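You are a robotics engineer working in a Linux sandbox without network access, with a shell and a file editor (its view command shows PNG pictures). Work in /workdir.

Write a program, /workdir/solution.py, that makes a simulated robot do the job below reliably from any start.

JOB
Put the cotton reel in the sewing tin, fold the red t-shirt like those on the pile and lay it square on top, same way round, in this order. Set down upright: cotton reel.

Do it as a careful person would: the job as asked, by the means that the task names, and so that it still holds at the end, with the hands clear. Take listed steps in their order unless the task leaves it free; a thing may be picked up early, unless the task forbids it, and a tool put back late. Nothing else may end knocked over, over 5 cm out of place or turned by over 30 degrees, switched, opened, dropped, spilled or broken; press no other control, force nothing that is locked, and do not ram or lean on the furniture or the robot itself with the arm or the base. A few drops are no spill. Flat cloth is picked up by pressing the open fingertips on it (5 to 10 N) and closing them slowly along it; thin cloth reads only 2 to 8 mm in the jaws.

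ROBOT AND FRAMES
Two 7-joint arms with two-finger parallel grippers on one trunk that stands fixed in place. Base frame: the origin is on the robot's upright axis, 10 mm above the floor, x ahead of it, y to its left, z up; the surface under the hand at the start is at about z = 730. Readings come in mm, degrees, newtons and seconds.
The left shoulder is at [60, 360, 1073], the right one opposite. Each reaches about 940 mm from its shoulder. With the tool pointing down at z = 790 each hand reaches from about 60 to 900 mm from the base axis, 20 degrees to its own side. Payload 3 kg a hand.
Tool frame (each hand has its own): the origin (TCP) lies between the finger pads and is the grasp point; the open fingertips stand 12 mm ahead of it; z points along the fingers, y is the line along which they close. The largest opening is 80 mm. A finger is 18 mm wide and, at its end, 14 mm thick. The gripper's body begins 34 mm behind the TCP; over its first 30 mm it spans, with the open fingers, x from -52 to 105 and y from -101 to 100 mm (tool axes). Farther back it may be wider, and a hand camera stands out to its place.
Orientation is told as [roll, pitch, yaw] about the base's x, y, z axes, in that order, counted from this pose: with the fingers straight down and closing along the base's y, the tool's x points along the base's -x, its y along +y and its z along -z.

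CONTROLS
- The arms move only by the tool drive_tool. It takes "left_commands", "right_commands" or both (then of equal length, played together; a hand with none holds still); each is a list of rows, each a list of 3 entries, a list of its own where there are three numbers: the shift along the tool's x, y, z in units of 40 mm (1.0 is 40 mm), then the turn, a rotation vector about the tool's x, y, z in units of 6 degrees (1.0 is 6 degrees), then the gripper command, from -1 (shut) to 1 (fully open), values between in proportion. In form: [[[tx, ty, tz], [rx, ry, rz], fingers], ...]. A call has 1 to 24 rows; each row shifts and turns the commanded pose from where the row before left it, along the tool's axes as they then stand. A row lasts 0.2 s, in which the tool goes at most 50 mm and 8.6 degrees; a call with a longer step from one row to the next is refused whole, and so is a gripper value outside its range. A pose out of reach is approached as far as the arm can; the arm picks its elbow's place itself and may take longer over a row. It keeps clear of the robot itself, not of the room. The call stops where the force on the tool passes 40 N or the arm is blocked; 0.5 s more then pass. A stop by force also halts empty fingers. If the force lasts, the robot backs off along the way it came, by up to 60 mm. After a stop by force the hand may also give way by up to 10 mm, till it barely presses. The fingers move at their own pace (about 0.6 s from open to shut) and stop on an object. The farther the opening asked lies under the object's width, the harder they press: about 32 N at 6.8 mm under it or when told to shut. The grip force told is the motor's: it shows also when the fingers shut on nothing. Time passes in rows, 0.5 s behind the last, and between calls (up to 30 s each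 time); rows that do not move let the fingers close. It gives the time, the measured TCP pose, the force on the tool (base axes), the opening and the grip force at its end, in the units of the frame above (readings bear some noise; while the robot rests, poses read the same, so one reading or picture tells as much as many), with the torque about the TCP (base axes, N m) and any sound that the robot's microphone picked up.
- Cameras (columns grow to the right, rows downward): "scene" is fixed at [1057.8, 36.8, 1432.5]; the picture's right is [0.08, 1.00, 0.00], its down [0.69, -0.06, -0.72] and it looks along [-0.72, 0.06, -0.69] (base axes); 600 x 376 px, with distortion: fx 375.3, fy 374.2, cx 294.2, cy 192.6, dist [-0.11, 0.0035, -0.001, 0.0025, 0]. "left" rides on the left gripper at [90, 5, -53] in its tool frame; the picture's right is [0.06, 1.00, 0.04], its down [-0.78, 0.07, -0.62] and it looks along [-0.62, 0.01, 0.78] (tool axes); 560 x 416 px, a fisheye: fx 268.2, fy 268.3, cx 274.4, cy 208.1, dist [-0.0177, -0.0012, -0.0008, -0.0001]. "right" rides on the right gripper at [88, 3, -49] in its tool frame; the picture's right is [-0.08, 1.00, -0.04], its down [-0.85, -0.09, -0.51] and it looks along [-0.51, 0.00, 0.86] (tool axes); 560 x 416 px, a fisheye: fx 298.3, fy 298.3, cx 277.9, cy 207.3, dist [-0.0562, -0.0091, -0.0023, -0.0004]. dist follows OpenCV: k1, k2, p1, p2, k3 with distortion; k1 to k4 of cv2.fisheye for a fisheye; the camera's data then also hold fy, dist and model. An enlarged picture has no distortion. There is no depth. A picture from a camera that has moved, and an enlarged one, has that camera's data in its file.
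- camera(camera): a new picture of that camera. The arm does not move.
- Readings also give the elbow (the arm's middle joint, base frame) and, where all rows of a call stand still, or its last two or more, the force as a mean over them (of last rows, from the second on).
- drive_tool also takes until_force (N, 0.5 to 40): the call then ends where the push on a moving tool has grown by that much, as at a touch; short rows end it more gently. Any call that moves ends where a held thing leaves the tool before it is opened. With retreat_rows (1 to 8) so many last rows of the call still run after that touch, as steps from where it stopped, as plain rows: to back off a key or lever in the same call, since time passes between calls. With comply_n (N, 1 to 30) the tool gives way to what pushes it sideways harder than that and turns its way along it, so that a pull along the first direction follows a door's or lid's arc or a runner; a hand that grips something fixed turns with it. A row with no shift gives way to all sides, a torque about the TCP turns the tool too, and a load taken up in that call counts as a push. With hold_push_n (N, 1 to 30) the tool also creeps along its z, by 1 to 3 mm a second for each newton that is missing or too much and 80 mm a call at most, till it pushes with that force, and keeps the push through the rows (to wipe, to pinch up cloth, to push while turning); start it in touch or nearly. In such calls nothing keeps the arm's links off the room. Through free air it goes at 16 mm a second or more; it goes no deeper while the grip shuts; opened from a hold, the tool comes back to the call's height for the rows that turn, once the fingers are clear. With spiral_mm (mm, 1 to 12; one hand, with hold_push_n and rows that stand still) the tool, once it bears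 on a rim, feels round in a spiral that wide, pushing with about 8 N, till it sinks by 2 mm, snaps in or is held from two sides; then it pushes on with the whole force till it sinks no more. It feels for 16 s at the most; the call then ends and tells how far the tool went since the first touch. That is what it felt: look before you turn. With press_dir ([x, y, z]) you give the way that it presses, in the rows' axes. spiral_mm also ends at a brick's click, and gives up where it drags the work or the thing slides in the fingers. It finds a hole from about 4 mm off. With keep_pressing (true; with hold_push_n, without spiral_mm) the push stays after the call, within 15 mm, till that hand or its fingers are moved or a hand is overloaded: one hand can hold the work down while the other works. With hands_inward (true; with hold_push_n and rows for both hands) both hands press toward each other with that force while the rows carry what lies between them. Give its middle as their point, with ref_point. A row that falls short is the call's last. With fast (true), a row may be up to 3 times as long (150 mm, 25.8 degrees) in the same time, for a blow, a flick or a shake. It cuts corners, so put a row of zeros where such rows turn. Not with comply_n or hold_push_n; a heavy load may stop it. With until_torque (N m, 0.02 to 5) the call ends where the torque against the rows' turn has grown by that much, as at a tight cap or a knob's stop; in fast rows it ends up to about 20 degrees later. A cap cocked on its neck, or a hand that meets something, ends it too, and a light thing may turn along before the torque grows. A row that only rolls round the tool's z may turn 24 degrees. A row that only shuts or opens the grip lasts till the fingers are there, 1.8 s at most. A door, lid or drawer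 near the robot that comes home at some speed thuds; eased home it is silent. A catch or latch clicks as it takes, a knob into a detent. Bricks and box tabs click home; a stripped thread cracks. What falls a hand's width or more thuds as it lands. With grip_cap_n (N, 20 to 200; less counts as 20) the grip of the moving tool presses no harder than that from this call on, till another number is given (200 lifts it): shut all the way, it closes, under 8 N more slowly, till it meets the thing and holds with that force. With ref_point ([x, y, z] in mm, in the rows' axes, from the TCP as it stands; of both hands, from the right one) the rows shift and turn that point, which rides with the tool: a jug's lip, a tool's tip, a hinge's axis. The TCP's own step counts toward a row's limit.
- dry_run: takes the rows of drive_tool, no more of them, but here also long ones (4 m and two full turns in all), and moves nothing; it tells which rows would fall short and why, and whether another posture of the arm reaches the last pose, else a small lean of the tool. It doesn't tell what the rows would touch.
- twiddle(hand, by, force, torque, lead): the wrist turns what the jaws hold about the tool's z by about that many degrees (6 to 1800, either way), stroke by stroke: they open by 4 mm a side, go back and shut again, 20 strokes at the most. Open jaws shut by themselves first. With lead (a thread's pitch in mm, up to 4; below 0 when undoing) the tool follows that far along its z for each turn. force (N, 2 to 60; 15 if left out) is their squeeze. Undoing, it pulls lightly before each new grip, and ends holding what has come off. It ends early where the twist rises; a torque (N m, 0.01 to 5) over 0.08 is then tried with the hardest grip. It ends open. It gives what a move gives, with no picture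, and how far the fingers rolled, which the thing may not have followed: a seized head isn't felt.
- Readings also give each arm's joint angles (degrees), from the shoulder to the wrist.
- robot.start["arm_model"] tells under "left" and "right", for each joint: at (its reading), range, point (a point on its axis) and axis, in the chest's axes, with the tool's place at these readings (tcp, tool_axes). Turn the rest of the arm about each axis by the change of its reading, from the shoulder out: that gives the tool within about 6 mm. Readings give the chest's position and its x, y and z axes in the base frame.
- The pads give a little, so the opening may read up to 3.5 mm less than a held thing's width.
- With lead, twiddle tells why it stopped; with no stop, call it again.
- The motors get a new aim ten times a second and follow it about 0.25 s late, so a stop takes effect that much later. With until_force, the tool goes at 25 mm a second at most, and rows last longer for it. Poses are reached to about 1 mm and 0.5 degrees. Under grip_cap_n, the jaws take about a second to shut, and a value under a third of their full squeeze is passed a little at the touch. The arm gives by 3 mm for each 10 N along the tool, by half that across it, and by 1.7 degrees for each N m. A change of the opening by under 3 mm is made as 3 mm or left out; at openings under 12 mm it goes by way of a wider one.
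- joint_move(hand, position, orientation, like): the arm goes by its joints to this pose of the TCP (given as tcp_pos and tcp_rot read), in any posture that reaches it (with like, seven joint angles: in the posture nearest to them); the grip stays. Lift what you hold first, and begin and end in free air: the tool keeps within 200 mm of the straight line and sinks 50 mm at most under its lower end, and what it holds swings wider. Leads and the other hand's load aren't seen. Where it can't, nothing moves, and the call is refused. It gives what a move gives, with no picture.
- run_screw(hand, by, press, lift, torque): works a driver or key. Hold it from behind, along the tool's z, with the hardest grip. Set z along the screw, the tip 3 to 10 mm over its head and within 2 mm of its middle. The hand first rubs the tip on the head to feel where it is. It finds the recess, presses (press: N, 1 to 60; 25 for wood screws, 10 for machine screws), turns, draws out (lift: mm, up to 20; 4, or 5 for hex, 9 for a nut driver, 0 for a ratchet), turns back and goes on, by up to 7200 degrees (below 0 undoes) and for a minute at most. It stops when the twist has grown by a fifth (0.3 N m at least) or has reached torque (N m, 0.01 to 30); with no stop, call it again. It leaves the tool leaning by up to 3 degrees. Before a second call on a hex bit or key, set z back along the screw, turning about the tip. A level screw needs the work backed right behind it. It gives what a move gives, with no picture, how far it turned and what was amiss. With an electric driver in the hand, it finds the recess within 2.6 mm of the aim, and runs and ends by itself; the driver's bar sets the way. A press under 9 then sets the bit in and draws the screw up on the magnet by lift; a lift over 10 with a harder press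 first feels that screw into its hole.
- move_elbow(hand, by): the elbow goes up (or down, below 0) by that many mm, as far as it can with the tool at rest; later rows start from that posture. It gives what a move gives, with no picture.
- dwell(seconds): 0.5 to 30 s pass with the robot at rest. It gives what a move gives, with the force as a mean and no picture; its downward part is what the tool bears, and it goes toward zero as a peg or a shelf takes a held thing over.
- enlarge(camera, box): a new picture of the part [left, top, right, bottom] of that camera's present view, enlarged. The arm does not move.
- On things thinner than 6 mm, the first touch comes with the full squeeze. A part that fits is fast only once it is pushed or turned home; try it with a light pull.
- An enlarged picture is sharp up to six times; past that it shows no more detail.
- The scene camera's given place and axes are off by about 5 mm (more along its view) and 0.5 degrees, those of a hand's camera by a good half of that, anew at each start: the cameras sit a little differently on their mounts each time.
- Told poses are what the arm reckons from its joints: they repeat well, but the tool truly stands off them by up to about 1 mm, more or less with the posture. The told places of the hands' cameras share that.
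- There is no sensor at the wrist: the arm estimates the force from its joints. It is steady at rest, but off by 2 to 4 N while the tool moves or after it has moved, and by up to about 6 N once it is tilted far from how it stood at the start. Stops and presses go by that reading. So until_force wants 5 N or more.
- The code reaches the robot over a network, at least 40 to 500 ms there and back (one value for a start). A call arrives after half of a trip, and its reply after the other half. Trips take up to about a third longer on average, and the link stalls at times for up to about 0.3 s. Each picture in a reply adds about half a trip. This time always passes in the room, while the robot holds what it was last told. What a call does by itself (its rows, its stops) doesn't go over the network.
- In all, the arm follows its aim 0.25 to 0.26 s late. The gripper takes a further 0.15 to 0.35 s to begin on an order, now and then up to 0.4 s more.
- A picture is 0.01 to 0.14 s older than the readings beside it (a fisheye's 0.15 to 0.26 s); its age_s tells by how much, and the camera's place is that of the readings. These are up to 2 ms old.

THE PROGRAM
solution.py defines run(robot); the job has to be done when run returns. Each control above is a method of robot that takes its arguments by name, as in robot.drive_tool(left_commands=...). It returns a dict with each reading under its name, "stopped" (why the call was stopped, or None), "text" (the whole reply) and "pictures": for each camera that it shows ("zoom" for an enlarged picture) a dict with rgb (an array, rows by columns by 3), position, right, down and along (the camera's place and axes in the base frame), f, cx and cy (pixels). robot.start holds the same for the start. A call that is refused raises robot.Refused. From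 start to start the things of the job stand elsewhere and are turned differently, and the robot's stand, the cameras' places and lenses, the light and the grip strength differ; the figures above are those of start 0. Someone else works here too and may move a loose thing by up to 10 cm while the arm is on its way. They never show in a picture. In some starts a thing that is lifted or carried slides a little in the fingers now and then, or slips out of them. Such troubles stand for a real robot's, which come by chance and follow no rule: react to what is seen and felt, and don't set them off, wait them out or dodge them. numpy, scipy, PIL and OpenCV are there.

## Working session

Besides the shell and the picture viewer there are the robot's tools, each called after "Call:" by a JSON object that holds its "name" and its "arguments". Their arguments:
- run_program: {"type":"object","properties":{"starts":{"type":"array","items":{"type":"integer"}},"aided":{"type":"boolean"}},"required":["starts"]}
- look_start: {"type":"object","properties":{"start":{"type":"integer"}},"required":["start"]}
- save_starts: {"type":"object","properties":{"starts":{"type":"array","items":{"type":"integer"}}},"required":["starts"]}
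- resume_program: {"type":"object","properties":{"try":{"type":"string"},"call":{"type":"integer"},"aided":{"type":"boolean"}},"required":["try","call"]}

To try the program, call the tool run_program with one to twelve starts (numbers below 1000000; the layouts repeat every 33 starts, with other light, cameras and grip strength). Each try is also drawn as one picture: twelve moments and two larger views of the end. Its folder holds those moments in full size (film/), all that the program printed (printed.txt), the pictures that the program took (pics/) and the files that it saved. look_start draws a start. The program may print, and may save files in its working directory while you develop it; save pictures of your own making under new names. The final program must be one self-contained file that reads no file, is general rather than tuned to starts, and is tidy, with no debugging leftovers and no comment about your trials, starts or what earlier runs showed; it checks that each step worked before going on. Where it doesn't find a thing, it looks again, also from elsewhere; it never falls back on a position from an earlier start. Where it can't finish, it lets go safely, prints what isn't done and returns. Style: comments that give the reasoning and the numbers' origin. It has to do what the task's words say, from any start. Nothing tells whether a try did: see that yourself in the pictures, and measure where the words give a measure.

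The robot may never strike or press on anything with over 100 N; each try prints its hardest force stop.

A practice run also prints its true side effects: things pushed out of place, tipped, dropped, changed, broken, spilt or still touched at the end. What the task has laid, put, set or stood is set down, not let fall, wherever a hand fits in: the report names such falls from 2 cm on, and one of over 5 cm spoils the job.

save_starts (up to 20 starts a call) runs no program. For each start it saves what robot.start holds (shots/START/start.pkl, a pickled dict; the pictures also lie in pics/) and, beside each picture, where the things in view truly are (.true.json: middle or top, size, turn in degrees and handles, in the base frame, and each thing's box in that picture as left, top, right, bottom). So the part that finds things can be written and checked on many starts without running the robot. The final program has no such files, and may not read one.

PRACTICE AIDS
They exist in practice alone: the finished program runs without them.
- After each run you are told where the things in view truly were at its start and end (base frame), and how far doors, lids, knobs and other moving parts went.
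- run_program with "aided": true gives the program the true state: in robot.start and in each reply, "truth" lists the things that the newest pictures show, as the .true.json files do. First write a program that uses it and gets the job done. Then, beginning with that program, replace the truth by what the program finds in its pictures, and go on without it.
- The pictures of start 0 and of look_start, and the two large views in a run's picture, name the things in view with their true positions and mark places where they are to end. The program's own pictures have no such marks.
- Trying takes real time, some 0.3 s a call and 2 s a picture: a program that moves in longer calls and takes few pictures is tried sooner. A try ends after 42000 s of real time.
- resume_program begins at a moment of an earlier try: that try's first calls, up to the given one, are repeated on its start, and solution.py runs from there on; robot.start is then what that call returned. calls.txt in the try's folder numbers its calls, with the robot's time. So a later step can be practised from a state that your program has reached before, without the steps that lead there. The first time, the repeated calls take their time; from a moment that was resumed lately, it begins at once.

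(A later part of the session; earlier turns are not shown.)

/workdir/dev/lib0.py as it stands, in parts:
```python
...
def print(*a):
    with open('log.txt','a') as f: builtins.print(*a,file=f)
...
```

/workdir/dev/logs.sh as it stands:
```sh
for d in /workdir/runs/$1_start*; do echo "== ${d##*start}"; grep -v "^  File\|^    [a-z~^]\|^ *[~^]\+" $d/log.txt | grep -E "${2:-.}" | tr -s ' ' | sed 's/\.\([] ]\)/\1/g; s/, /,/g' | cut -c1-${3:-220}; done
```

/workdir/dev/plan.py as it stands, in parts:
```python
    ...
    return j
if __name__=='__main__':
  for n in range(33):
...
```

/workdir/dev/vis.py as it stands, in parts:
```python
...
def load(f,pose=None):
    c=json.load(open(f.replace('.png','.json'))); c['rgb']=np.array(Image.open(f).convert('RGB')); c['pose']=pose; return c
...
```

Call:
{"name": "run_program", "arguments": {"starts": [70,77,83,87,88,90,69,72,73,85,76,92], "aided": true}}

```text
start 70: the program ran to its end; ended at 515 s after 246 calls; force stops 0; side effects: none; picture: runs/031_start70/film.png
truly, at the start (base frame, mm): cotton reel middle [476.0, -16.0, 762.0], turned 24.0 degrees; sewing tin top [721.0, -152.0, 742.0], turned -3.0 degrees; red t-shirt middle [545.0, 240.0, 741.0], its own corners (two of the hem, then the upper outer ends) [[331.0, 8.0, 739.0], [254.0, 362.0, 739.0], [613.0, 534.0, 740.0], [667.0, 42.0, 740.0]], the middle of its top edge [763.0, 285.0, 739.0], 100% lying open; folded red t-shirt middle [463.0, -232.0, 789.0], turned -78.0 degrees; folded red t-shirt middle [464.0, -228.0, 769.0], turned -77.0 degrees; folded red t-shirt middle [471.0, -235.0, 748.0], turned -80.0 degrees; sewing tin middle [721.0, -152.0, 762.0], turned -3.0 degrees
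truly, at the end (base frame, mm): cotton reel middle [722.0, -160.0, 766.0], turned 24.0 degrees; sewing tin top [721.0, -152.0, 742.0], turned -3.0 degrees; red t-shirt middle [441.0, -234.0, 811.0], its own corners (two of the hem, then the upper outer ends) [[531.0, -130.0, 803.0], [551.0, -282.0, 807.0], [496.0, -204.0, 806.0], [486.0, -266.0, 824.0]], the middle of its top edge [565.0, -218.0, 801.0], 30% lying open; folded red t-shirt middle [463.0, -232.0, 789.0], turned -78.0 degrees; folded red t-shirt middle [464.0, -228.0, 769.0], turned -77.0 degrees; folded red t-shirt middle [471.0, -235.0, 748.0], turned -80.0 degrees; sewing tin middle [721.0, -152.0, 762.0], turned -3.0 degrees
Done: the reel stands in the tin and the folded t-shirt lies on the pile.

start 77: the program ran to its end; ended at 190 s after 104 calls; force stops 0; side effects: none; picture: runs/031_start77/film.png
truly, at the start (base frame, mm): cotton reel middle [490.0, -30.0, 770.0], turned 4.0 degrees; sewing tin top [733.0, -248.0, 750.0], turned -58.0 degrees; red t-shirt middle [641.0, 174.0, 749.0], its own corners (two of the hem, then the upper outer ends) [[362.0, 22.0, 748.0], [405.0, 383.0, 748.0], [801.0, 428.0, 748.0], [696.0, -1.0, 779.0]], the middle of its top edge [862.0, 143.0, 748.0], 100% lying open; sewing tin middle [733.0, -248.0, 770.0], turned -58.0 degrees; folded red t-shirt middle [401.0, -245.0, 798.0], turned -97.0 degrees; folded red t-shirt middle [402.0, -241.0, 777.0], turned -96.0 degrees; folded red t-shirt middle [408.0, -249.0, 756.0], turned -98.0 degrees
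truly, at the end (base frame, mm): cotton reel middle [736.0, -248.0, 774.0], turned 4.0 degrees; sewing tin top [733.0, -248.0, 750.0], turned -58.0 degrees; red t-shirt middle [641.0, 171.0, 748.0], its own corners (two of the hem, then the upper outer ends) [[362.0, 22.0, 748.0], [405.0, 383.0, 749.0], [801.0, 428.0, 749.0], [730.0, -111.0, 757.0]], the middle of its top edge [862.0, 143.0, 748.0], 100% lying open; folded red t-shirt middle [401.0, -245.0, 798.0], turned -97.0 degrees; folded red t-shirt middle [402.0, -241.0, 777.0], turned -96.0 degrees; folded red t-shirt middle [408.0, -249.0, 756.0], turned -98.0 degrees; sewing tin middle [733.0, -248.0, 770.0], turned -58.0 degrees
Not done: fold the t-shirt; lay it square on the pile. Reason: a pose was out of reach.

start 83: the program ran to its end; ended at 218 s after 109 calls; force stops 0; side effects: none; picture: runs/031_start83/film.png
truly, at the start (base frame, mm): cotton reel middle [445.0, -20.0, 768.0], turned -9.0 degrees; sewing tin top [795.0, -255.0, 748.0], turned 37.0 degrees; red t-shirt middle [650.0, 170.0, 747.0], its own corners (two of the hem, then the upper outer ends) [[369.0, 27.0, 746.0], [419.0, 387.0, 746.0], [801.0, 304.0, 769.0], [741.0, -114.0, 746.0]], the middle of its top edge [871.0, 145.0, 746.0], 100% lying open; folded red t-shirt middle [415.0, -234.0, 796.0], turned -100.0 degrees; sewing tin middle [795.0, -255.0, 768.0], turned 37.0 degrees; folded red t-shirt middle [417.0, -232.0, 775.0], turned -99.0 degrees; folded red t-shirt middle [419.0, -240.0, 755.0], turned -101.0 degrees
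truly, at the end (base frame, mm): cotton reel middle [795.0, -258.0, 772.0], turned -8.0 degrees; sewing tin top [795.0, -255.0, 748.0], turned 37.0 degrees; red t-shirt middle [650.0, 170.0, 747.0], its own corners (two of the hem, then the upper outer ends) [[369.0, 27.0, 746.0], [419.0, 387.0, 746.0], [801.0, 304.0, 769.0], [741.0, -114.0, 746.0]], the middle of its top edge [871.0, 145.0, 746.0], 100% lying open; folded red t-shirt middle [415.0, -234.0, 796.0], turned -100.0 degrees; folded red t-shirt middle [417.0, -232.0, 775.0], turned -99.0 degrees; folded red t-shirt middle [419.0, -240.0, 755.0], turned -101.0 degrees; sewing tin middle [795.0, -255.0, 768.0], turned 37.0 degrees
Not done: fold the t-shirt; lay it square on the pile. Reason: a pose was out of reach.

start 87: the program ran to its end; ended at 461 s after 219 calls; force stops 0; side effects: none; picture: runs/031_start87/film.png
truly, at the start (base frame, mm): cotton reel middle [325.0, 13.0, 763.0], turned -8.0 degrees; sewing tin top [736.0, -234.0, 743.0], turned -1.0 degrees; red t-shirt middle [611.0, 220.0, 742.0], its own corners (two of the hem, then the upper outer ends) [[513.0, 156.0, 756.0], [358.0, 412.0, 742.0], [750.0, 484.0, 741.0], [719.0, -63.0, 741.0]], the middle of its top edge [830.0, 205.0, 740.0], 98% lying open; folded red t-shirt middle [397.0, -204.0, 791.0], turned -103.0 degrees; sewing tin middle [736.0, -234.0, 764.0], turned -1.0 degrees; folded red t-shirt middle [394.0, -207.0, 770.0], turned -102.0 degrees; folded red t-shirt middle [398.0, -215.0, 749.0], turned -104.0 degrees
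truly, at the end (base frame, mm): cotton reel middle [741.0, -235.0, 767.0], turned -10.0 degrees; sewing tin top [736.0, -234.0, 743.0], turned -1.0 degrees; red t-shirt middle [390.0, -210.0, 814.0], its own corners (two of the hem, then the upper outer ends) [[511.0, -205.0, 809.0], [469.0, -302.0, 814.0], [445.0, -185.0, 813.0], [423.0, -266.0, 822.0]], the middle of its top edge [510.0, -239.0, 803.0], 29% lying open; sewing tin middle [736.0, -234.0, 764.0], turned -1.0 degrees; folded red t-shirt middle [397.0, -204.0, 791.0], turned -103.0 degrees; folded red t-shirt middle [398.0, -215.0, 749.0], turned -104.0 degrees; folded red t-shirt middle [394.0, -207.0, 770.0], turned -102.0 degrees
Done: the reel stands in the tin and the folded t-shirt lies on the pile.

start 88: the program ran to its end; ended at 465 s after 225 calls; force stops 0; side effects: none; picture: runs/031_start88/film.png
truly, at the start (base frame, mm): cotton reel middle [275.0, -65.0, 761.0], turned -6.0 degrees; sewing tin top [690.0, -250.0, 743.0], turned -36.0 degrees; red t-shirt middle [581.0, 129.0, 741.0], its own corners (two of the hem, then the upper outer ends) [[330.0, -64.0, 740.0], [315.0, 301.0, 741.0], [706.0, 397.0, 740.0], [722.0, -137.0, 741.0]], the middle of its top edge [800.0, 139.0, 740.0], 100% lying open; folded red t-shirt middle [424.0, -286.0, 790.0], turned -95.0 degrees; folded red t-shirt middle [421.0, -288.0, 770.0], turned -94.0 degrees; folded red t-shirt middle [427.0, -296.0, 749.0], turned -97.0 degrees; sewing tin middle [690.0, -250.0, 764.0], turned -36.0 degrees
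truly, at the end (base frame, mm): cotton reel middle [691.0, -257.0, 765.0], turned -7.0 degrees; sewing tin top [690.0, -250.0, 743.0], turned -36.0 degrees; red t-shirt middle [419.0, -285.0, 812.0], its own corners (two of the hem, then the upper outer ends) [[536.0, -228.0, 806.0], [522.0, -382.0, 806.0], [476.0, -254.0, 806.0], [464.0, -316.0, 813.0]], the middle of its top edge [542.0, -303.0, 801.0], 30% lying open; folded red t-shirt middle [424.0, -286.0, 790.0], turned -95.0 degrees; sewing tin middle [690.0, -250.0, 764.0], turned -36.0 degrees; folded red t-shirt middle [421.0, -288.0, 770.0], turned -94.0 degrees; folded red t-shirt middle [427.0, -296.0, 749.0], turned -97.0 degrees
Done: the reel stands in the tin and the folded t-shirt lies on the pile.

start 90: the program ran to its end; ended at 540 s after 244 calls; force stops 1, the hardest at 40 N; side effects: none; picture: runs/031_start90/film.png
truly, at the start (base frame, mm): cotton reel middle [325.0, 26.0, 772.0], turned 42.0 degrees; sewing tin top [732.0, -144.0, 753.0], turned -16.0 degrees; red t-shirt middle [562.0, 278.0, 752.0], its own corners (two of the hem, then the upper outer ends) [[354.0, 39.0, 752.0], [267.0, 394.0, 752.0], [627.0, 570.0, 752.0], [754.0, 48.0, 751.0]], the middle of its top edge [770.0, 327.0, 751.0], 100% lying open; folded red t-shirt middle [498.0, -213.0, 802.0], turned -83.0 degrees; folded red t-shirt middle [495.0, -214.0, 781.0], turned -82.0 degrees; folded red t-shirt middle [502.0, -221.0, 760.0], turned -84.0 degrees; sewing tin middle [732.0, -144.0, 773.0], turned -16.0 degrees
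truly, at the end (base frame, mm): cotton reel middle [735.0, -150.0, 776.0], turned 43.0 degrees; sewing tin top [732.0, -144.0, 754.0], turned -16.0 degrees; red t-shirt middle [505.0, -215.0, 824.0], its own corners (two of the hem, then the upper outer ends) [[614.0, -148.0, 821.0], [623.0, -271.0, 820.0], [541.0, -173.0, 820.0], [551.0, -253.0, 827.0]], the middle of its top edge [625.0, -202.0, 817.0], 29% lying open; folded red t-shirt middle [498.0, -213.0, 802.0], turned -83.0 degrees; folded red t-shirt middle [495.0, -214.0, 781.0], turned -82.0 degrees; folded red t-shirt middle [502.0, -221.0, 760.0], turned -84.0 degrees; sewing tin middle [732.0, -144.0, 773.0], turned -16.0 degrees
Done: the reel stands in the tin and the folded t-shirt lies on the pile.

start 69: the program ran to its end; ended at 203 s after 107 calls; force stops 0; side effects: none; picture: runs/031_start69/film.png
truly, at the start (base frame, mm): cotton reel middle [422.0, 16.0, 772.0], turned 18.0 degrees; sewing tin top [813.0, -153.0, 754.0], turned 2.0 degrees; red t-shirt middle [687.0, 285.0, 752.0], its own corners (two of the hem, then the upper outer ends) [[399.0, 152.0, 751.0], [465.0, 511.0, 752.0], [862.0, 532.0, 752.0], [763.0, -8.0, 752.0]], the middle of its top edge [908.0, 244.0, 751.0], 100% lying open; folded red t-shirt middle [425.0, -160.0, 802.0], turned -105.0 degrees; folded red t-shirt middle [422.0, -160.0, 781.0], turned -104.0 degrees; folded red t-shirt middle [426.0, -169.0, 760.0], turned -107.0 degrees; sewing tin middle [813.0, -153.0, 774.0], turned 2.0 degrees
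truly, at the end (base frame, mm): cotton reel middle [813.0, -157.0, 776.0], turned 18.0 degrees; sewing tin top [813.0, -153.0, 754.0], turned 2.0 degrees; red t-shirt middle [689.0, 316.0, 752.0], its own corners (two of the hem, then the upper outer ends) [[410.0, 177.0, 752.0], [463.0, 537.0, 753.0], [862.0, 565.0, 752.0], [763.0, 25.0, 753.0]], the middle of its top edge [908.0, 277.0, 751.0], 100% lying open; folded red t-shirt middle [425.0, -160.0, 802.0], turned -105.0 degrees; folded red t-shirt middle [422.0, -160.0, 781.0], turned -104.0 degrees; sewing tin middle [813.0, -153.0, 774.0], turned 2.0 degrees; folded red t-shirt middle [426.0, -169.0, 760.0], turned -107.0 degrees
Not done: fold the t-shirt; lay it square on the pile. Reason: a pose was out of reach.

start 72: the program ran to its end; ended at 25 s after 9 calls; force stops 1, the hardest at 40 N; side effects: none; picture: runs/031_start72/film.png
truly, at the start (base frame, mm): cotton reel middle [370.0, 37.0, 755.0], turned 116.0 degrees; sewing tin top [780.0, -131.0, 735.0], turned -8.0 degrees; red t-shirt middle [615.0, 328.0, 733.0], its own corners (two of the hem, then the upper outer ends) [[366.0, 132.0, 733.0], [345.0, 496.0, 734.0], [726.0, 609.0, 734.0], [757.0, 61.0, 734.0]], the middle of its top edge [838.0, 341.0, 733.0], 100% lying open; folded red t-shirt middle [425.0, -155.0, 783.0], turned -90.0 degrees; folded red t-shirt middle [423.0, -154.0, 762.0], turned -88.0 degrees; folded red t-shirt middle [428.0, -162.0, 741.0], turned -91.0 degrees; sewing tin middle [780.0, -131.0, 755.0], turned -8.0 degrees
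truly, at the end (base frame, mm): cotton reel middle [370.0, 37.0, 755.0], turned 116.0 degrees; sewing tin top [780.0, -131.0, 735.0], turned -8.0 degrees; red t-shirt middle [615.0, 328.0, 733.0], its own corners (two of the hem, then the upper outer ends) [[366.0, 132.0, 733.0], [345.0, 496.0, 734.0], [726.0, 609.0, 734.0], [757.0, 61.0, 734.0]], the middle of its top edge [838.0, 341.0, 733.0], 100% lying open; folded red t-shirt middle [425.0, -155.0, 783.0], turned -90.0 degrees; folded red t-shirt middle [423.0, -154.0, 762.0], turned -88.0 degrees; folded red t-shirt middle [428.0, -162.0, 741.0], turned -91.0 degrees; sewing tin middle [780.0, -131.0, 755.0], turned -8.0 degrees
Not done: find the things; put the cotton reel in the sewing tin; fold the t-shirt; lay it square on the pile. Reason: the arm was stopped in row 21 (left hand): the force on the tool passed its limit at 40 N (the readings are from after the stop); the commanded pose is now the measured one.

start 73: the program ran to its end; ended at 315 s after 149 calls; force stops 0; side effects: none; picture: runs/031_start73/film.png
truly, at the start (base frame, mm): cotton reel middle [479.0, -124.0, 767.0], turned -3.0 degrees; sewing tin top [658.0, -310.0, 748.0], turned -9.0 degrees; red t-shirt middle [684.0, 193.0, 746.0], its own corners (two of the hem, then the upper outer ends) [[409.0, 34.0, 746.0], [441.0, 397.0, 747.0], [834.0, 455.0, 747.0], [786.0, -92.0, 747.0]], the middle of its top edge [907.0, 173.0, 746.0], 100% lying open; folded red t-shirt middle [411.0, -299.0, 796.0], turned -99.0 degrees; folded red t-shirt middle [413.0, -297.0, 775.0], turned -98.0 degrees; sewing tin middle [658.0, -310.0, 771.0], turned -9.0 degrees; folded red t-shirt middle [416.0, -305.0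, 754.0], turned -101.0 degrees
truly, at the end (base frame, mm): cotton reel middle [660.0, -312.0, 771.0], turned -2.0 degrees; sewing tin top [658.0, -310.0, 748.0], turned -9.0 degrees; red t-shirt middle [670.0, 275.0, 749.0], its own corners (two of the hem, then the upper outer ends) [[422.0, 232.0, 757.0], [419.0, 430.0, 747.0], [806.0, 509.0, 748.0], [791.0, 281.0, 753.0]], the middle of its top edge [891.0, 236.0, 746.0], 78% lying open
Not done: fold the t-shirt; lay it square on the pile. Reason: a pose was out of reach.

start 85: the program ran to its end; ended at 210 s after 107 calls; force stops 0; side effects: none; picture: runs/031_start85/film.png
truly, at the start (base frame, mm): cotton reel middle [502.0, -13.0, 755.0], turned -24.0 degrees; sewing tin top [744.0, -137.0, 735.0], turned -14.0 degrees; red t-shirt middle [711.0, 290.0, 733.0], its own corners (two of the hem, then the upper outer ends) [[445.0, 116.0, 732.0], [457.0, 481.0, 733.0], [846.0, 560.0, 733.0], [829.0, 12.0, 733.0]], the middle of its top edge [934.0, 283.0, 732.0], 100% lying open; folded red t-shirt middle [464.0, -189.0, 782.0], turned -103.0 degrees; folded red t-shirt middle [461.0, -190.0, 761.0], turned -101.0 degrees; sewing tin middle [744.0, -137.0, 756.0], turned -14.0 degrees; folded red t-shirt middle [466.0, -199.0, 741.0], turned -104.0 degrees
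truly, at the end (base frame, mm): cotton reel middle [744.0, -139.0, 759.0], turned -24.0 degrees; sewing tin top [744.0, -137.0, 735.0], turned -14.0 degrees; red t-shirt middle [712.0, 331.0, 733.0], its own corners (two of the hem, then the upper outer ends) [[455.0, 153.0, 732.0], [458.0, 517.0, 733.0], [849.0, 601.0, 733.0], [824.0, 53.0, 733.0]], the middle of its top edge [933.0, 323.0, 732.0], 100% lying open; sewing tin middle [744.0, -137.0, 756.0], turned -14.0 degrees; folded red t-shirt middle [464.0, -189.0, 782.0], turned -103.0 degrees; folded red t-shirt middle [461.0, -190.0, 761.0], turned -101.0 degrees; folded red t-shirt middle [466.0, -199.0, 741.0], turned -104.0 degrees
Not done: fold the t-shirt; lay it square on the pile. Reason: a pose was out of reach.

start 76: the program ran to its end; ended at 205 s after 108 calls; force stops 0; side effects: none; picture: runs/031_start76/film.png
truly, at the start (base frame, mm): cotton reel middle [349.0, 73.0, 761.0], turned 79.0 degrees; sewing tin top [689.0, -197.0, 739.0], turned 4.0 degrees; red t-shirt middle [711.0, 185.0, 738.0], its own corners (two of the hem, then the upper outer ends) [[422.0, 53.0, 737.0], [489.0, 411.0, 738.0], [886.0, 432.0, 738.0], [786.0, -108.0, 738.0]], the middle of its top edge [931.0, 144.0, 737.0], 100% lying open; folded red t-shirt middle [425.0, -250.0, 787.0], turned -101.0 degrees; folded red t-shirt middle [427.0, -248.0, 766.0], turned -100.0 degrees; folded red t-shirt middle [430.0, -256.0, 746.0], turned -102.0 degrees; sewing tin middle [689.0, -197.0, 760.0], turned 4.0 degrees
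truly, at the end (base frame, mm): cotton reel middle [689.0, -200.0, 765.0], turned 79.0 degrees; sewing tin top [689.0, -197.0, 739.0], turned 4.0 degrees; red t-shirt middle [714.0, 277.0, 738.0], its own corners (two of the hem, then the upper outer ends) [[434.0, 137.0, 738.0], [487.0, 498.0, 740.0], [886.0, 526.0, 739.0], [788.0, -14.0, 739.0]], the middle of its top edge [932.0, 239.0, 737.0], 100% lying open; folded red t-shirt middle [425.0, -250.0, 787.0], turned -101.0 degrees; folded red t-shirt middle [427.0, -248.0, 766.0], turned -100.0 degrees; sewing tin middle [689.0, -197.0, 760.0], turned 4.0 degrees; folded red t-shirt middle [430.0, -256.0, 746.0], turned -102.0 degrees
Not done: fold the t-shirt; lay it square on the pile. Reason: a pose was out of reach.

start 92: the program ran to its end; ended at 235 s after 107 calls; force stops 0; side effects: none; picture: runs/031_start92/film.png
truly, at the start (base frame, mm): cotton reel middle [418.0, -45.0, 767.0], turned 1.0 degrees; sewing tin top [737.0, -197.0, 746.0], turned -55.0 degrees; red t-shirt middle [710.0, 240.0, 744.0], its own corners (two of the hem, then the upper outer ends) [[420.0, 111.0, 743.0], [489.0, 469.0, 744.0], [886.0, 486.0, 744.0], [782.0, -53.0, 744.0]], the middle of its top edge [929.0, 198.0, 743.0], 100% lying open; sewing tin middle [737.0, -197.0, 768.0], turned -55.0 degrees; folded red t-shirt middle [446.0, -209.0, 793.0], turned -107.0 degrees; folded red t-shirt middle [443.0, -211.0, 772.0], turned -106.0 degrees; folded red t-shirt middle [447.0, -220.0, 752.0], turned -108.0 degrees
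truly, at the end (base frame, mm): cotton reel middle [734.0, -201.0, 771.0], turned 2.0 degrees; sewing tin top [737.0, -197.0, 746.0], turned -55.0 degrees; red t-shirt middle [713.0, 280.0, 744.0], its own corners (two of the hem, then the upper outer ends) [[433.0, 142.0, 743.0], [489.0, 503.0, 743.0], [888.0, 527.0, 743.0], [783.0, -11.0, 744.0]], the middle of its top edge [930.0, 240.0, 743.0], 100% lying open; folded red t-shirt middle [446.0, -209.0, 793.0], turned -107.0 degrees; folded red t-shirt middle [443.0, -211.0, 772.0], turned -106.0 degrees; folded red t-shirt middle [447.0, -220.0, 752.0], turned -108.0 degrees; sewing tin middle [737.0, -197.0, 768.0], turned -55.0 degrees
Not done: fold the t-shirt; lay it square on the pile. Reason: a pose was out of reach.
```

```bash
cd /workdir && bash dev/logs.sh 031 'P |TROUBLE|STOP|SHORT|MISS|FAIL|END|top_of_pile|take_stock|slide|stroke' 230
```

```text
== 69
P END_LEAN=0 END_HEIGHT=42
#14-26 t53 top_of_pile [ 423 -163 804] h-16.6 229x206 rel [-1 -4] -8 -1.6
#0-30 t60 take_stock 750.0 [750.0,798.0] 99.9 tin [ 811 -155 798] 113.5
#59-64 t116 slide [ 0 35 0]
 #75 SHORT r (row 17: the arm would meet the other arm; short by 12.0 mm and 1.0 degrees) [ 23 53 2 76 -6 50 -190] [ 33 21 11 127 -7 33 -106]
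 #76 SHORT r (row 1: the arm would meet the other arm; short by 42.0 mm and 4.0 degrees) [ 23 53 2 76 -6 50 -190] [ 33 21 11 127 -7 33 -106]
 TROUBLE a pose was out of reach ['fold_side','pinch','travel']
 #89 SHORT r (row 18: the arm would meet the other arm; short by 13.0 mm and 2.0 degrees) [ 16 54 12 76 -16 51 -186] [ 35 23 12 123 -9 34 -106]
 #90 SHORT r (row 1: the arm would meet the other arm; short by 34.0 mm and 3.0 degrees) [ 16 54 12 76 -16 51 -186] [ 35 23 12 123 -9 34 -106]
 TROUBLE a pose was out of reach ['fold_side','pinch','travel']
 #104 SHORT r (row 17: the arm would meet the other arm; short by 10.0 mm and 1.0 degrees) [ 23 53 4 76 -8 50 -189] [ 34 21 11 126 -7 33 -106]
 #105 SHORT r (row 1: the arm would meet the other arm; short by 42.0 mm and 4.0 degrees) [ 23 53 4 76 -8 50 -189] [ 33 21 11 126 -7 33 -106]
 TROUBLE a pose was out of reach ['fold_side','pinch','travel']
== 70
P END_LEAN=-22 END_HEIGHT=34
#20-32 t62 top_of_pile [ 460 -234 790] h10.3 228x205 rel [-3 -1] -10 -1.7
#0-36 t70 take_stock 741.7 [738.0,787.0] 99.1 tin [ 719 -152 790] 115.4
#65-70 t126 slide [ 0 45 0]
#83-87 t161 close_on l w2.0 g39 z13 r w1.2 g36 z12 MISS
#107-113 t221 slide [ -0 -195 0]
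 STRIP own [[-233,-47,6],[-232,32,5],[147,-40,20],[134,42,1]] neck [241,0,-7] cor [[237,93],[-239,103],[-237,-101],[236,-87]] top 25
#142-148 t308 slide [60 72 0]
 STRIP own [[-234,-46,6],[-231,31,4],[146,-40,21],[136,43,-2]] neck [241,-1,-7] cor [[238,94],[-237,105],[-239,-100],[237,-87]] top 25
#176-188 t391 top_of_pile [ 460 -234 790] h10.2 228x205 rel [-3 -1] -10 -1.8
#194-199 t417 slide [-66 -44 0] 105.0
#205-210 t438 slide [0 0 0] 79.6
 END own [[88,86,3],[76,-67,7],[38,21,6],[15,-38,24]] neck [103,-8,1] cor [[78,122],[-123,104],[-125,-93],[94,-111]] top 34
#233-245 t510 top_of_pile [ 445 -235 817] h10.0 240x220 rel [-18 0] 17 -2.0
== 72
P END_LEAN=-22 END_HEIGHT=42
 #7 STOP in row 21 (left hand): the force on the tool passed its limit at 40 N (the readings are from
 TROUBLE the arm was stopped in row 21 (left hand): the force on the tool passed its limit at 40 N (the readi ['<module>','take_stock','feel']
== 73
P END_LEAN=0 END_HEIGHT=34
#16-28 t60 top_of_pile [ 410 -305 803] h-10.4 228x206 rel [ 0 -6] -3 -1.4
#0-32 t68 take_stock 743.8 [744.0,797.0] 100.2 tin [ 658 -316 792] 121.5
#74-79 t148 slide [-17 33 0]
 #89 SHORT r (row 18: the arm would meet the other arm; short by 15.0 mm and 1.0 degrees) [ 23 61 10 68 -18 38 -172] [ 23 22 22 131 -16 29 -120]
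 #90 SHORT r (row 1: the arm would meet the other arm; short by 22.0 mm and 1.0 degrees) [ 23 61 10 68 -18 38 -172] [ 23 22 22 131 -16 29 -120]
 TROUBLE a pose was out of reach ['fold_side','pinch','travel']
 #125 SHORT r (row 18: the arm would meet the other arm; short by 22.0 mm and 3.0 degrees) [ 21 49 -9 85 9 47 -152] [ 28 33 20 110 -17 41 -108]
 #126 SHORT r (row 1: the arm would meet the other arm; short by 37.0 mm and 3.0 degrees) [ 21 49 -9 85 9 47 -152] [ 28 33 20 110 -17 40 -108]
 TROUBLE a pose was out of reach ['slide_shirt','slide','travel']
 #136 SHORT r (row 19: the arm would meet the other arm; short by 38.0 mm and 5.0 degrees) [ 16 49 -2 85 2 46 -148] [ 30 34 20 107 -17 42 -110]
 #137 SHORT r (row 1: the arm would meet the other arm; short by 32.0 mm and 3.0 degrees) [ 16 49 -2 85 2 46 -148] [ 30 34 20 107 -17 42 -110]
 TROUBLE a pose was out of reach ['slide_shirt','slide','travel']
 #146 SHORT r (row 19: the arm would meet the other arm; short by 16.0 mm and 2.0 degrees) [ 11 49 3 84 -4 47 -145] [ 31 36 21 104 -18 43 -110]
 #147 SHORT r (row 1: the arm would meet the other arm; short by 36.0 mm and 2.0 degrees) [ 11 49 3 84 -4 47 -145] [ 31 36 21 104 -18 43 -110]
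 TROUBLE a pose was out of reach ['slide_shirt','slide','travel']
== 76
P END_LEAN=0 END_HEIGHT=42
#15-27 t53 top_of_pile [ 424 -250 791] h-12.1 228x206 rel [-1 0] -7 -1.1
#0-31 t60 take_stock 735.7 [735.0,785.0] 100.1 tin [ 689 -196 784] 131.5
#61-66 t117 slide [ 0 95 0]
 #76 SHORT r (row 16: the arm would meet the other arm; short by 37.0 mm and 5.0 degrees) [ 17 60 13 70 -17 44 -183] [ 24 25 20 125 -15 32 -105]
 #77 SHORT r (row 1: the arm would meet the other arm; short by 32.0 mm and 3.0 degrees) [ 17 60 13 70 -17 44 -183] [ 24 25 20 125 -15 32 -105]
 TROUBLE a pose was out of reach ['fold_side','pinch','travel']
 #90 SHORT r (row 16: the arm would meet the other arm; short by 7.0 mm and 1.0 degrees) [ 13 61 20 70 -25 45 -180] [ 26 27 20 122 -16 34 -107]
 #91 SHORT r (row 1: the arm would meet the other arm; short by 34.0 mm and 2.0 degrees) [ 13 61 20 70 -25 45 -180] [ 26 27 20 122 -16 34 -107]
 TROUBLE a pose was out of reach ['fold_side','pinch','travel']
 #105 SHORT r (row 13: the arm would meet the other arm; short by 20.0 mm and 3.0 degrees) [ 23 59 6 70 -8 43 -188] [ 16 19 17 133 -11 29 -104]
 #106 SHORT r (row 1: the arm would meet the other arm; short by 38.0 mm and 4.0 degrees) [ 23 59 6 70 -8 43 -188] [ 16 19 17 133 -11 29 -104]
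 TROUBLE a pose was out of reach ['fold_side','pinch','travel']
== 77
P END_LEAN=0 END_HEIGHT=42
#14-26 t48 top_of_pile [ 401 -249 802] h-8.6 230x207 rel [ 0 -4] -6 -1.6
#0-29 t53 take_stock 746.5 [746.0,795.0] 100.6 tin [ 736 -252 794] 126.0
#57-61 t107 stroke_out left [ 8 -68 0]
 #73 SHORT r (row 11: the arm would meet the other arm; short by 4.0 mm and 1.0 degrees) [ 33 58 4 71 -9 39 -174] [ 6 7 14 149 -4 24 -115]
 #74 SHORT r (row 1: the arm would meet the other arm; short by 42.0 mm and 6.0 degrees) [ 33 58 4 71 -9 39 -174] [ 6 7 14 149 -4 24 -115]
 TROUBLE a pose was out of reach ['fold_side','pinch','travel']
 #87 SHORT r (row 12: the arm would meet the other arm; short by 26.0 mm and 4.0 degrees) [ 28 59 11 70 -18 40 -170] [ 8 7 14 149 -4 24 -116]
 #88 SHORT r (row 1: the arm would meet the other arm; short by 40.0 mm and 5.0 degrees) [ 28 59 11 70 -18 40 -170] [ 8 7 14 149 -4 24 -116]
 TROUBLE a pose was out of reach ['fold_side','pinch','travel']
 #101 SHORT r (row 12: the arm would meet the other arm; short by 11.0 mm and 2.0 degrees) [ 25 60 16 70 -24 41 -168] [ 6 7 18 150 -5 24 -116]
 #102 SHORT r (row 1: the arm would meet the other arm; short by 37.0 mm and 5.0 degrees) [ 25 60 16 70 -24 41 -168] [ 6 7 18 150 -4 24 -116]
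 TROUBLE a pose was out of reach ['fold_side','pinch','travel']
== 83
P END_LEAN=-22 END_HEIGHT=34
#15-26 t55 top_of_pile [ 414 -236 801] h-11.3 229x206 rel [-1 -2] -5 -1.3
#0-29 t61 take_stock 744.7 [744.0,791.0] 100.0 tin [ 793 -256 793] 127.4
 #42 STOP in row 4 (right hand): the held thing left the tool; the commanded pose is now the measured 
 TROUBLE it slipped out of the fingers ['<module>','stow_reel','carry_reel']
 #78 SHORT r (row 11: the arm would meet the other arm; short by 17.0 mm and 3.0 degrees) [ 34 58 2 71 -7 39 -177] [ 22 8 -2 148 -0 24 -117]
 #79 SHORT r (row 1: the arm would meet the other arm; short by 36.0 mm and 5.0 degrees) [ 34 58 2 71 -7 39 -177] [ 22 8 -2 148 -0 24 -117]
 TROUBLE a pose was out of reach ['fold_side','pinch','travel']
 #92 SHORT r (row 12: the arm would meet the other arm; short by 34.0 mm and 6.0 degrees) [ 30 59 8 71 -14 39 -174] [ 22 8 -0 148 0 24 -118]
 #93 SHORT r (row 1: the arm would meet the other arm; short by 41.0 mm and 6.0 degrees) [ 30 59 8 71 -14 39 -174] [ 22 8 -0 148 0 24 -118]
 TROUBLE a pose was out of reach ['fold_side','pinch','travel']
 #106 SHORT r (row 12: the arm would meet the other arm; short by 25.0 mm and 4.0 degrees) [ 26 60 13 70 -20 40 -170] [ 22 8 1 148 -1 24 -117]
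 #107 SHORT r (row 1: the arm would meet the other arm; short by 40.0 mm and 5.0 degrees) [ 26 60 13 70 -20 40 -170] [ 22 8 1 148 -1 24 -117]
 TROUBLE a pose was out of reach ['fold_side','pinch','travel']
== 85
P END_LEAN=0 END_HEIGHT=34
#15-27 t56 top_of_pile [ 465 -189 785] h-14.1 229x206 rel [1 0] -8 -1.1
#0-30 t61 take_stock 731.1 [730.0,782.0] 100.0 tin [ 747 -137 779] 119.1
#58-63 t120 slide [ 0 45 0]
 #74 SHORT r (row 15: the arm would meet the other arm; short by 10.0 mm and 1.0 degrees) [ 26 60 -6 71 7 35 -192] [ 24 27 18 121 -15 34 -113]
 #75 SHORT r (row 1: the arm would meet the other arm; short by 35.0 mm and 3.0 degrees) [ 26 60 -6 71 7 35 -192] [ 24 27 18 121 -15 34 -113]
 TROUBLE a pose was out of reach ['fold_side','pinch','travel']
 #89 SHORT r (row 16: the arm would meet the other arm; short by 31.0 mm and 5.0 degrees) [ 22 61 -0 69 -1 38 -188] [ 25 29 19 119 -16 35 -114]
 #90 SHORT r (row 1: the arm would meet the other arm; short by 41.0 mm and 4.0 degrees) [ 22 61 -0 69 -1 38 -188] [ 25 29 19 119 -16 35 -114]
 TROUBLE a pose was out of reach ['fold_side','pinch','travel']
 #104 SHORT r (row 15: the arm would meet the other arm; short by 11.0 mm and 2.0 degrees) [ 26 60 -6 70 6 38 -191] [ 24 27 18 121 -15 34 -113]
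 #105 SHORT r (row 1: the arm would meet the other arm; short by 36.0 mm and 4.0 degrees) [ 26 61 -6 70 6 38 -191] [ 24 27 18 121 -15 34 -113]
 TROUBLE a pose was out of reach ['fold_side','pinch','travel']
== 87
P END_LEAN=0 END_HEIGHT=42
#14-25 t52 top_of_pile [ 399 -203 796] h-13.9 229x206 rel [2 1] -5 -0.9
#0-28 t58 take_stock 738.6 [739.0,789.0] 100.1 tin [ 741 -232 787] 120.9
#60-64 t124 stroke_out right [-95 -47 0]
#93-99 t204 slide [ -0 -95 0]
 STRIP own [[-231,-24,13],[-225,23,9],[149,-43,12],[151,45,2]] neck [242,-12,-3] cor [[231,99],[-238,89],[-234,-100],[234,-105]] top 22
#151-162 t342 top_of_pile [ 399 -204 797] h-14.0 228x205 rel [2 1] -4 -1.0
#169-174 t370 slide [-33 0 0] 105.0
#180-185 t390 slide [0 0 0] 68.8
 END own [[111,25,8],[92,-79,13],[42,29,12],[39,-55,21]] neck [118,-9,2] cor [[-109,94],[-120,-95],[99,-123],[119,93]] top 32
#208-218 t456 top_of_pile [ 398 -207 826] h-18.5 240x216 rel [ 1 -2] 25 -5.5
== 88
P END_LEAN=-22 END_HEIGHT=42
#16-27 t55 top_of_pile [ 425 -289 787] h-6.5 229x206 rel [ 1 -3] -14 -1.5
#0-31 t62 take_stock 738.4 [739.0,790.0] 99.4 tin [ 694 -253 786] 126.5
#61-66 t124 slide [-12 75 0]
 STRIP own [[-219,-23,22],[-227,15,13],[148,-45,23],[140,26,2]] neck [239,-4,-2] cor [[231,100],[-239,86],[-233,-86],[234,-87]] top 28
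#121-127 t264 slide [ 24 -84 0]
 STRIP own [[-219,-21,14],[-228,19,11],[150,-47,22],[141,26,2]] neck [239,-1,-2] cor [[231,103],[-237,92],[-232,-94],[236,-84]] top 27
#156-167 t344 top_of_pile [ 425 -289 788] h-6.6 229x206 rel [ 2 -3] -13 -1.6
#174-179 t371 slide [-22 -33 0] 105.0
#185-190 t393 slide [0 0 0] 72.7
 END own [[107,68,5],[106,-87,5],[49,36,5],[42,-26,12]] neck [119,-7,0] cor [[-109,102],[-112,-96],[103,-118],[95,117]] top 29
#213-224 t461 top_of_pile [ 425 -290 817] h-6.3 239x222 rel [ 2 -4] 16 -1.3
== 90
P END_LEAN=0 END_HEIGHT=42
#16-27 t58 top_of_pile [ 499 -214 802] h5.3 229x206 rel [ 1 -1] -10 -1.7
#0-31 t65 take_stock 751.5 [750.0,796.0] 99.5 tin [ 736 -144 800] 123.5
#84-90 t192 slide [ -0 -195 0]
 STRIP own [[-231,-36,12],[-227,21,8],[146,-41,16],[144,42,2]] neck [238,-3,-4] cor [[-242,91],[-235,-103],[231,-107],[231,97]] top 24
#119-125 t282 slide [69 92 0]
 STRIP own [[-231,-35,12],[-226,20,8],[147,-43,16],[146,42,2]] neck [239,-4,-4] cor [[-240,92],[-238,-101],[231,-106],[232,98]] top 22
 #138 STOP in row 10 (left hand): the force on the tool passed its limit at 40 N (the readings are from
 TROUBLE the arm was stopped in row 10 (left hand): the force on the tool passed its limit at 40 N (the readi ['fold_in_half','pinch','close_on']
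 STRIP own [[-231,-31,10],[-225,21,8],[142,-43,16],[142,43,2]] neck [237,-3,-4] cor [[-232,94],[-231,-102],[228,-107],[229,99]] top 22
#170-182 t403 top_of_pile [ 500 -215 802] h5.2 228x206 rel [ 1 -2] -10 -1.8
#189-194 t432 slide [-44 -22 0] 105.0
#200-205 t454 slide [0 0 0] 76.1
 END own [[123,50,9],[117,-73,8],[48,34,8],[48,-46,15]] neck [127,-5,5] cor [[-100,100],[-105,-100],[113,-116],[118,108]] top 30
#230-242 t533 top_of_pile [ 510 -215 832] h4.6 241x222 rel [12 -3] 20 -2.4
== 92
P END_LEAN=-22 END_HEIGHT=34
#15-27 t63 top_of_pile [ 442 -208 790] h-17.9 229x206 rel [-4 -0] -13 -0.9
#0-31 t71 take_stock 741.3 [741.0,794.0] 100.6 tin [ 735 -195 789] 130.3
#59-64 t135 slide [ 0 45 0]
 #75 SHORT r (row 15: the arm would meet the other arm; short by 10.0 mm and 1.0 degrees) [ 22 59 7 69 -10 43 -187] [ 36 21 6 127 -4 31 -113]
 #76 SHORT r (row 1: the arm would meet the other arm; short by 35.0 mm and 3.0 degrees) [ 22 59 7 69 -10 44 -187] [ 36 21 6 128 -4 31 -113]
 TROUBLE a pose was out of reach ['fold_side','pinch','travel']
 #89 SHORT r (row 16: the arm would meet the other arm; short by 22.0 mm and 3.0 degrees) [ 16 60 16 70 -20 44 -182] [ 39 23 6 125 -5 32 -113]
 #90 SHORT r (row 1: the arm would meet the other arm; short by 38.0 mm and 3.0 degrees) [ 16 60 16 70 -20 44 -182] [ 39 23 6 125 -5 32 -113]
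 TROUBLE a pose was out of reach ['fold_side','pinch','travel']
 #104 SHORT r (row 13: the arm would meet the other arm; short by 33.0 mm and 4.0 degrees) [ 22 59 7 70 -10 43 -186] [ 30 17 2 135 -2 28 -110]
 #105 SHORT r (row 1: the arm would meet the other arm; short by 38.0 mm and 4.0 degrees) [ 22 59 7 70 -10 43 -186] [ 30 17 2 135 -2 28 -110]
 TROUBLE a pose was out of reach ['fold_side','pinch','travel']
```

```bash
cd /workdir && sed -n 66,80p runs/031_start69/calls.txt | cut -c1-300; ls runs/031_start69 runs/031_start69/film; grep -n "def pinch" -A32 dev/c_job_v3.py | head -80; grep -n "def travel" -A22 dev/c_job_v3.py; cat runs/031_start72/calls.txt | cut -c1-250
```

```text
66 119.9 s drive_tool
67 122.9 s drive_tool
68 123.7 s joint_move
69 124.8 s dwell
70 124.8 s camera
71 131.1 s drive_tool
72 133.2 s drive_tool
73 134.3 s dwell
74 134.3 s camera
75 138.4 s drive_tool
76 139.2 s drive_tool
77 140.3 s drive_tool
78 141.4 s drive_tool
79 143.0 s drive_tool
80 146.9 s drive_tool
runs/031_start69:
calls.txt
film
film.png
log.txt
o_pile_026.png
o_shirt2_059.png
o_shirt2_070.png
o_shirt2_084.png
o_shirt2_099.png
pics
printed.txt
solution.py

runs/031_start69/film:
00_0s.png
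01_21s.png
02_33s.png
03_52s.png
04_65s.png
05_82s.png
06_98s.png
07_118s.png
08_133s.png
09_161s.png
10_182s.png
11_203s.png
280:    def pinch(self, pinches):
281-        """Takes hold with both hands, aiming by a close look, and tries again where one is empty."""
282-        for _ in range(3):
283-            aimed = {}
284-            for hand, pinch in pinches.items():
285-                self.travel(hand, pinch.pose(hand).moved(45 * UP))
286-                view = self.glance(hand, pinch.corner + 4 * UP, 110)
287-                corner = find_corner(view.points[self.cloth(view)], pinch.corner, pinch.out, pinch.aside)
288-                if corner is None:
289-                    raise Trouble("the t-shirt's edge is not where it was seen")
290-                aimed[hand] = replace(pinch, corner=corner)
291-            self.close_on({hand: pinch.pose(hand) for hand, pinch in aimed.items()},
292-                          {hand: -pinch.out / 2 for hand, pinch in aimed.items()})
293-            pinches = {hand: replace(pinch, bite=pinch.bite + 6) for hand, pinch in aimed.items()
294-                       if self.hands.width(hand) < 1.2}
295-            if not pinches:
296-                return
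297-            self.hands.grip(pinches, 35)
298-        raise Trouble("the cloth could not be pinched up")
299-
300-    def close_on(self, poses, drift):
301-        """Presses the fingertips down and shuts them slowly. For each mm of closing the hand
302-        goes by `drift`, a row later since the fingers lag; half a mm keeps one finger in place."""
303-        self.hands.move({hand: [pose.moved(30 * UP), pose.moved(5 * UP)] for hand, pose in poses.items()}, step=20)
304-        rows = int(max(pose.opening for pose in poses.values()) / 5.5)
305-        paths = {}
306-        for hand, pose in poses.items():
307-            # Orders under 3 mm are left out, so the last 12 are shut in one.
308-            openings = [pose.opening] * 5 + list(np.linspace(pose.opening, 12, rows)) + [0] * 3
309-            paths[hand] = [self.hands.pose[hand].moved(drift[hand] * (pose.opening - max(before, 3))).but(opening=now)
310-                           for before, now in zip(openings, openings[1:])]
311-        self.hands.play(paths, hold_push_n=PRESS)
312-        # Shut while pressing, the fingers may stop short of their full squeeze. The pleat
42:    def travel(self, hand, pose):
43-        """Up, across and down. To or from the table the way is low, to pass under the other
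44-        arm, but a few cm over the pile, the tallest thing there."""
45-        ends = self.hands.pose[hand], pose
46-        level = max(self.table + 105, min(end.point[2] for end in ends))
47-        route = [end.but(point=at_height(end.point, level) + max(0, level - end.point[2]) * direction(90 * SIDE[hand]))
48-                 for end in ends]
49-        if level < self.table + 170:
50-            route = [way.but(lean=np.zeros(3)) for way in route]    # a leaning hand's camera hangs lower
51-        route = [route[0].toward(route[1], share) for share in np.linspace(0, 1, 4)] + [pose]
52-        self.hands.go(hand, *[within_reach(hand, way) for way in route])
53-
54-    def park(self, hand):
55-        """Out of the other arm's way and of its camera's."""
56-        side = SIDE[hand]
57-        self.travel(hand, Pose(np.array([600, 470 * side, self.table + 150]), -90 * side))
58-        self.hands.untwist(hand)
59-
60-    def look(self, hand, point, height, radius, yaw=None):
61-        self.travel(hand, viewing_pose(point, height, -90 * SIDE[hand] if yaw is None else yaw))
62-        return self.glance(hand, point, radius)
63-
64-    def glance(self, hand, point, radius):
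1 4.5 s drive_tool
2 9.8 s drive_tool
3 11.7 s joint_move
4 13.1 s dwell
5 13.4 s camera
6 17.5 s drive_tool
7 22.5 s drive_tool
8 24.0 s drive_tool
9 25.2 s drive_tool
```

View /workdir/runs/031_start69/film.png

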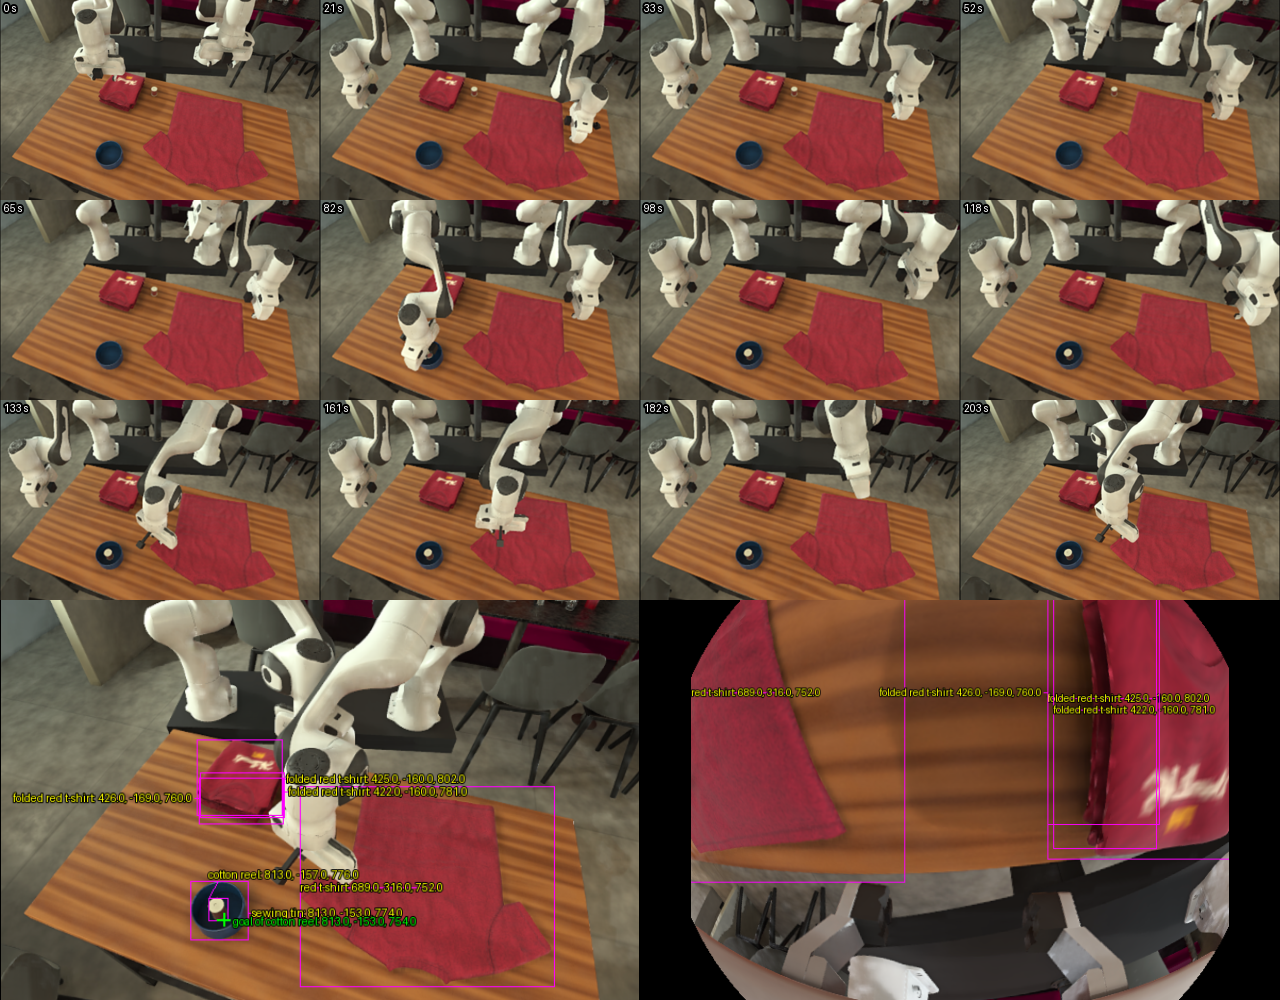

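```bash
cd /workdir && grep -n "def side_pinches" -A12 dev/c_job_v3.py; cat > dev/fk.py <<'EOF'
import pickle,numpy as np
from scipy.spatial.transform import Rotation as R
S=pickle.load(open('/workdir/shots/0/start.pkl','rb')); M=S['arm_model']; C=np.array(S['chest position'])
def fk(h,q):
    m=M[h]; J=m['joints'] if 'joints' in m else m
    P=[np.array(j['point'],float) for j in J]+[np.array(m['tcp'],float)]; A=[np.array(j['axis'],float) for j in J]; T=np.array(m['tool_axes'],float)
    for i,j in enumerate(J):
        r=R.from_rotvec(A[i]*(q[i]-j['at']),degrees=True)
        for k in range(i+1,8): P[k]=P[i]+r.apply(P[k]-P[i])
        for k in range(i+1,7): A[k]=r.apply(A[k])
        T=r.apply(T)
    return np.array(P)+C,T
def dense(P): return np.concatenate([np.linspace(a,b,20) for a,b in zip(P,P[1:])])
if __name__=='__main__':
    import re,glob
    np.set_printoptions(suppress=True,precision=0,linewidth=200)
    print(M['left'].keys())
    for f in sorted(glob.glob('/workdir/runs/031*/log.txt')):
        for l in open(f):
            if 'row 1:' in l and 'meet' in l:
                a,b=[np.array(x.replace('.',' ').split(),float) for x in re.findall(r'\[([^\]]*)\]',l)]
                (L,TL),(Rr,TR)=fk('left',a),fk('right',b); dl,dr=dense(L),dense(Rr)
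                D=np.linalg.norm(dl[:,None]-dr,axis=2); i,j=np.unravel_index(D.argmin(),D.shape)
                print(f[-15:-8],'L',L[-1],'R',Rr[-1],'d %.0f'%D.min(),'seg %.2f %.2f'%(i/20,j/20),dl[i],dr[j])
EOF
python3 dev/fk.py
```

```text
326:    def side_pinches(self, side):
327-        """Left hand at the cuff, right hand at the hem's corner, cameras away from the robot."""
328-        shirt = self.shirt
329-        low, top, hem = (shirt.at(a * self.scale, side * c * self.scale) for a, c in (CUFF_LOW, CUFF_TOP, HEM_CORNER))
330-        cuff = heading_of(top - low)
331-        return {"left": Pinch(top, direction(cuff + 90 * side), direction(cuff), 35, 18, cuff - 180),
332-                "right": Pinch(hem, side * shirt.left, -shirt.ahead, 18, 18, shirt.heading + 180)}
333-
334-    def fold_arc(self, hand, pose, side):
335-        """Takes a pinched edge over to its mirror image in the fold line. The arc lies between
336-        a half circle, which would drag the shirt, and a triangle, which would let the flap sag."""
337-        a, c = self.shirt.local(pose.point)
338-        line = side * (self.pile.width / 2 + FOLD_ROOM)
dict_keys(['at', 'range', 'point', 'axis', 'slides', 'tcp', 'tool_axes'])Traceback (most recent call last):
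  File "/workdir/dev/fk.py", line 22, in <module>
    (L,TL),(Rr,TR)=fk('left',a),fk('right',b); dl,dr=dense(L),dense(Rr)
                   ~~^^^^^^^^^^
  File "/workdir/dev/fk.py", line 6, in fk
    P=[np.array(j['point'],float) for j in J]+[np.array(m['tcp'],float)]; A=[np.array(j['axis'],float) for j in J]; T=np.array(m['tool_axes'],float)
                ~^^^^^^^^^
TypeError: string indices must be integers, not 'str'
```

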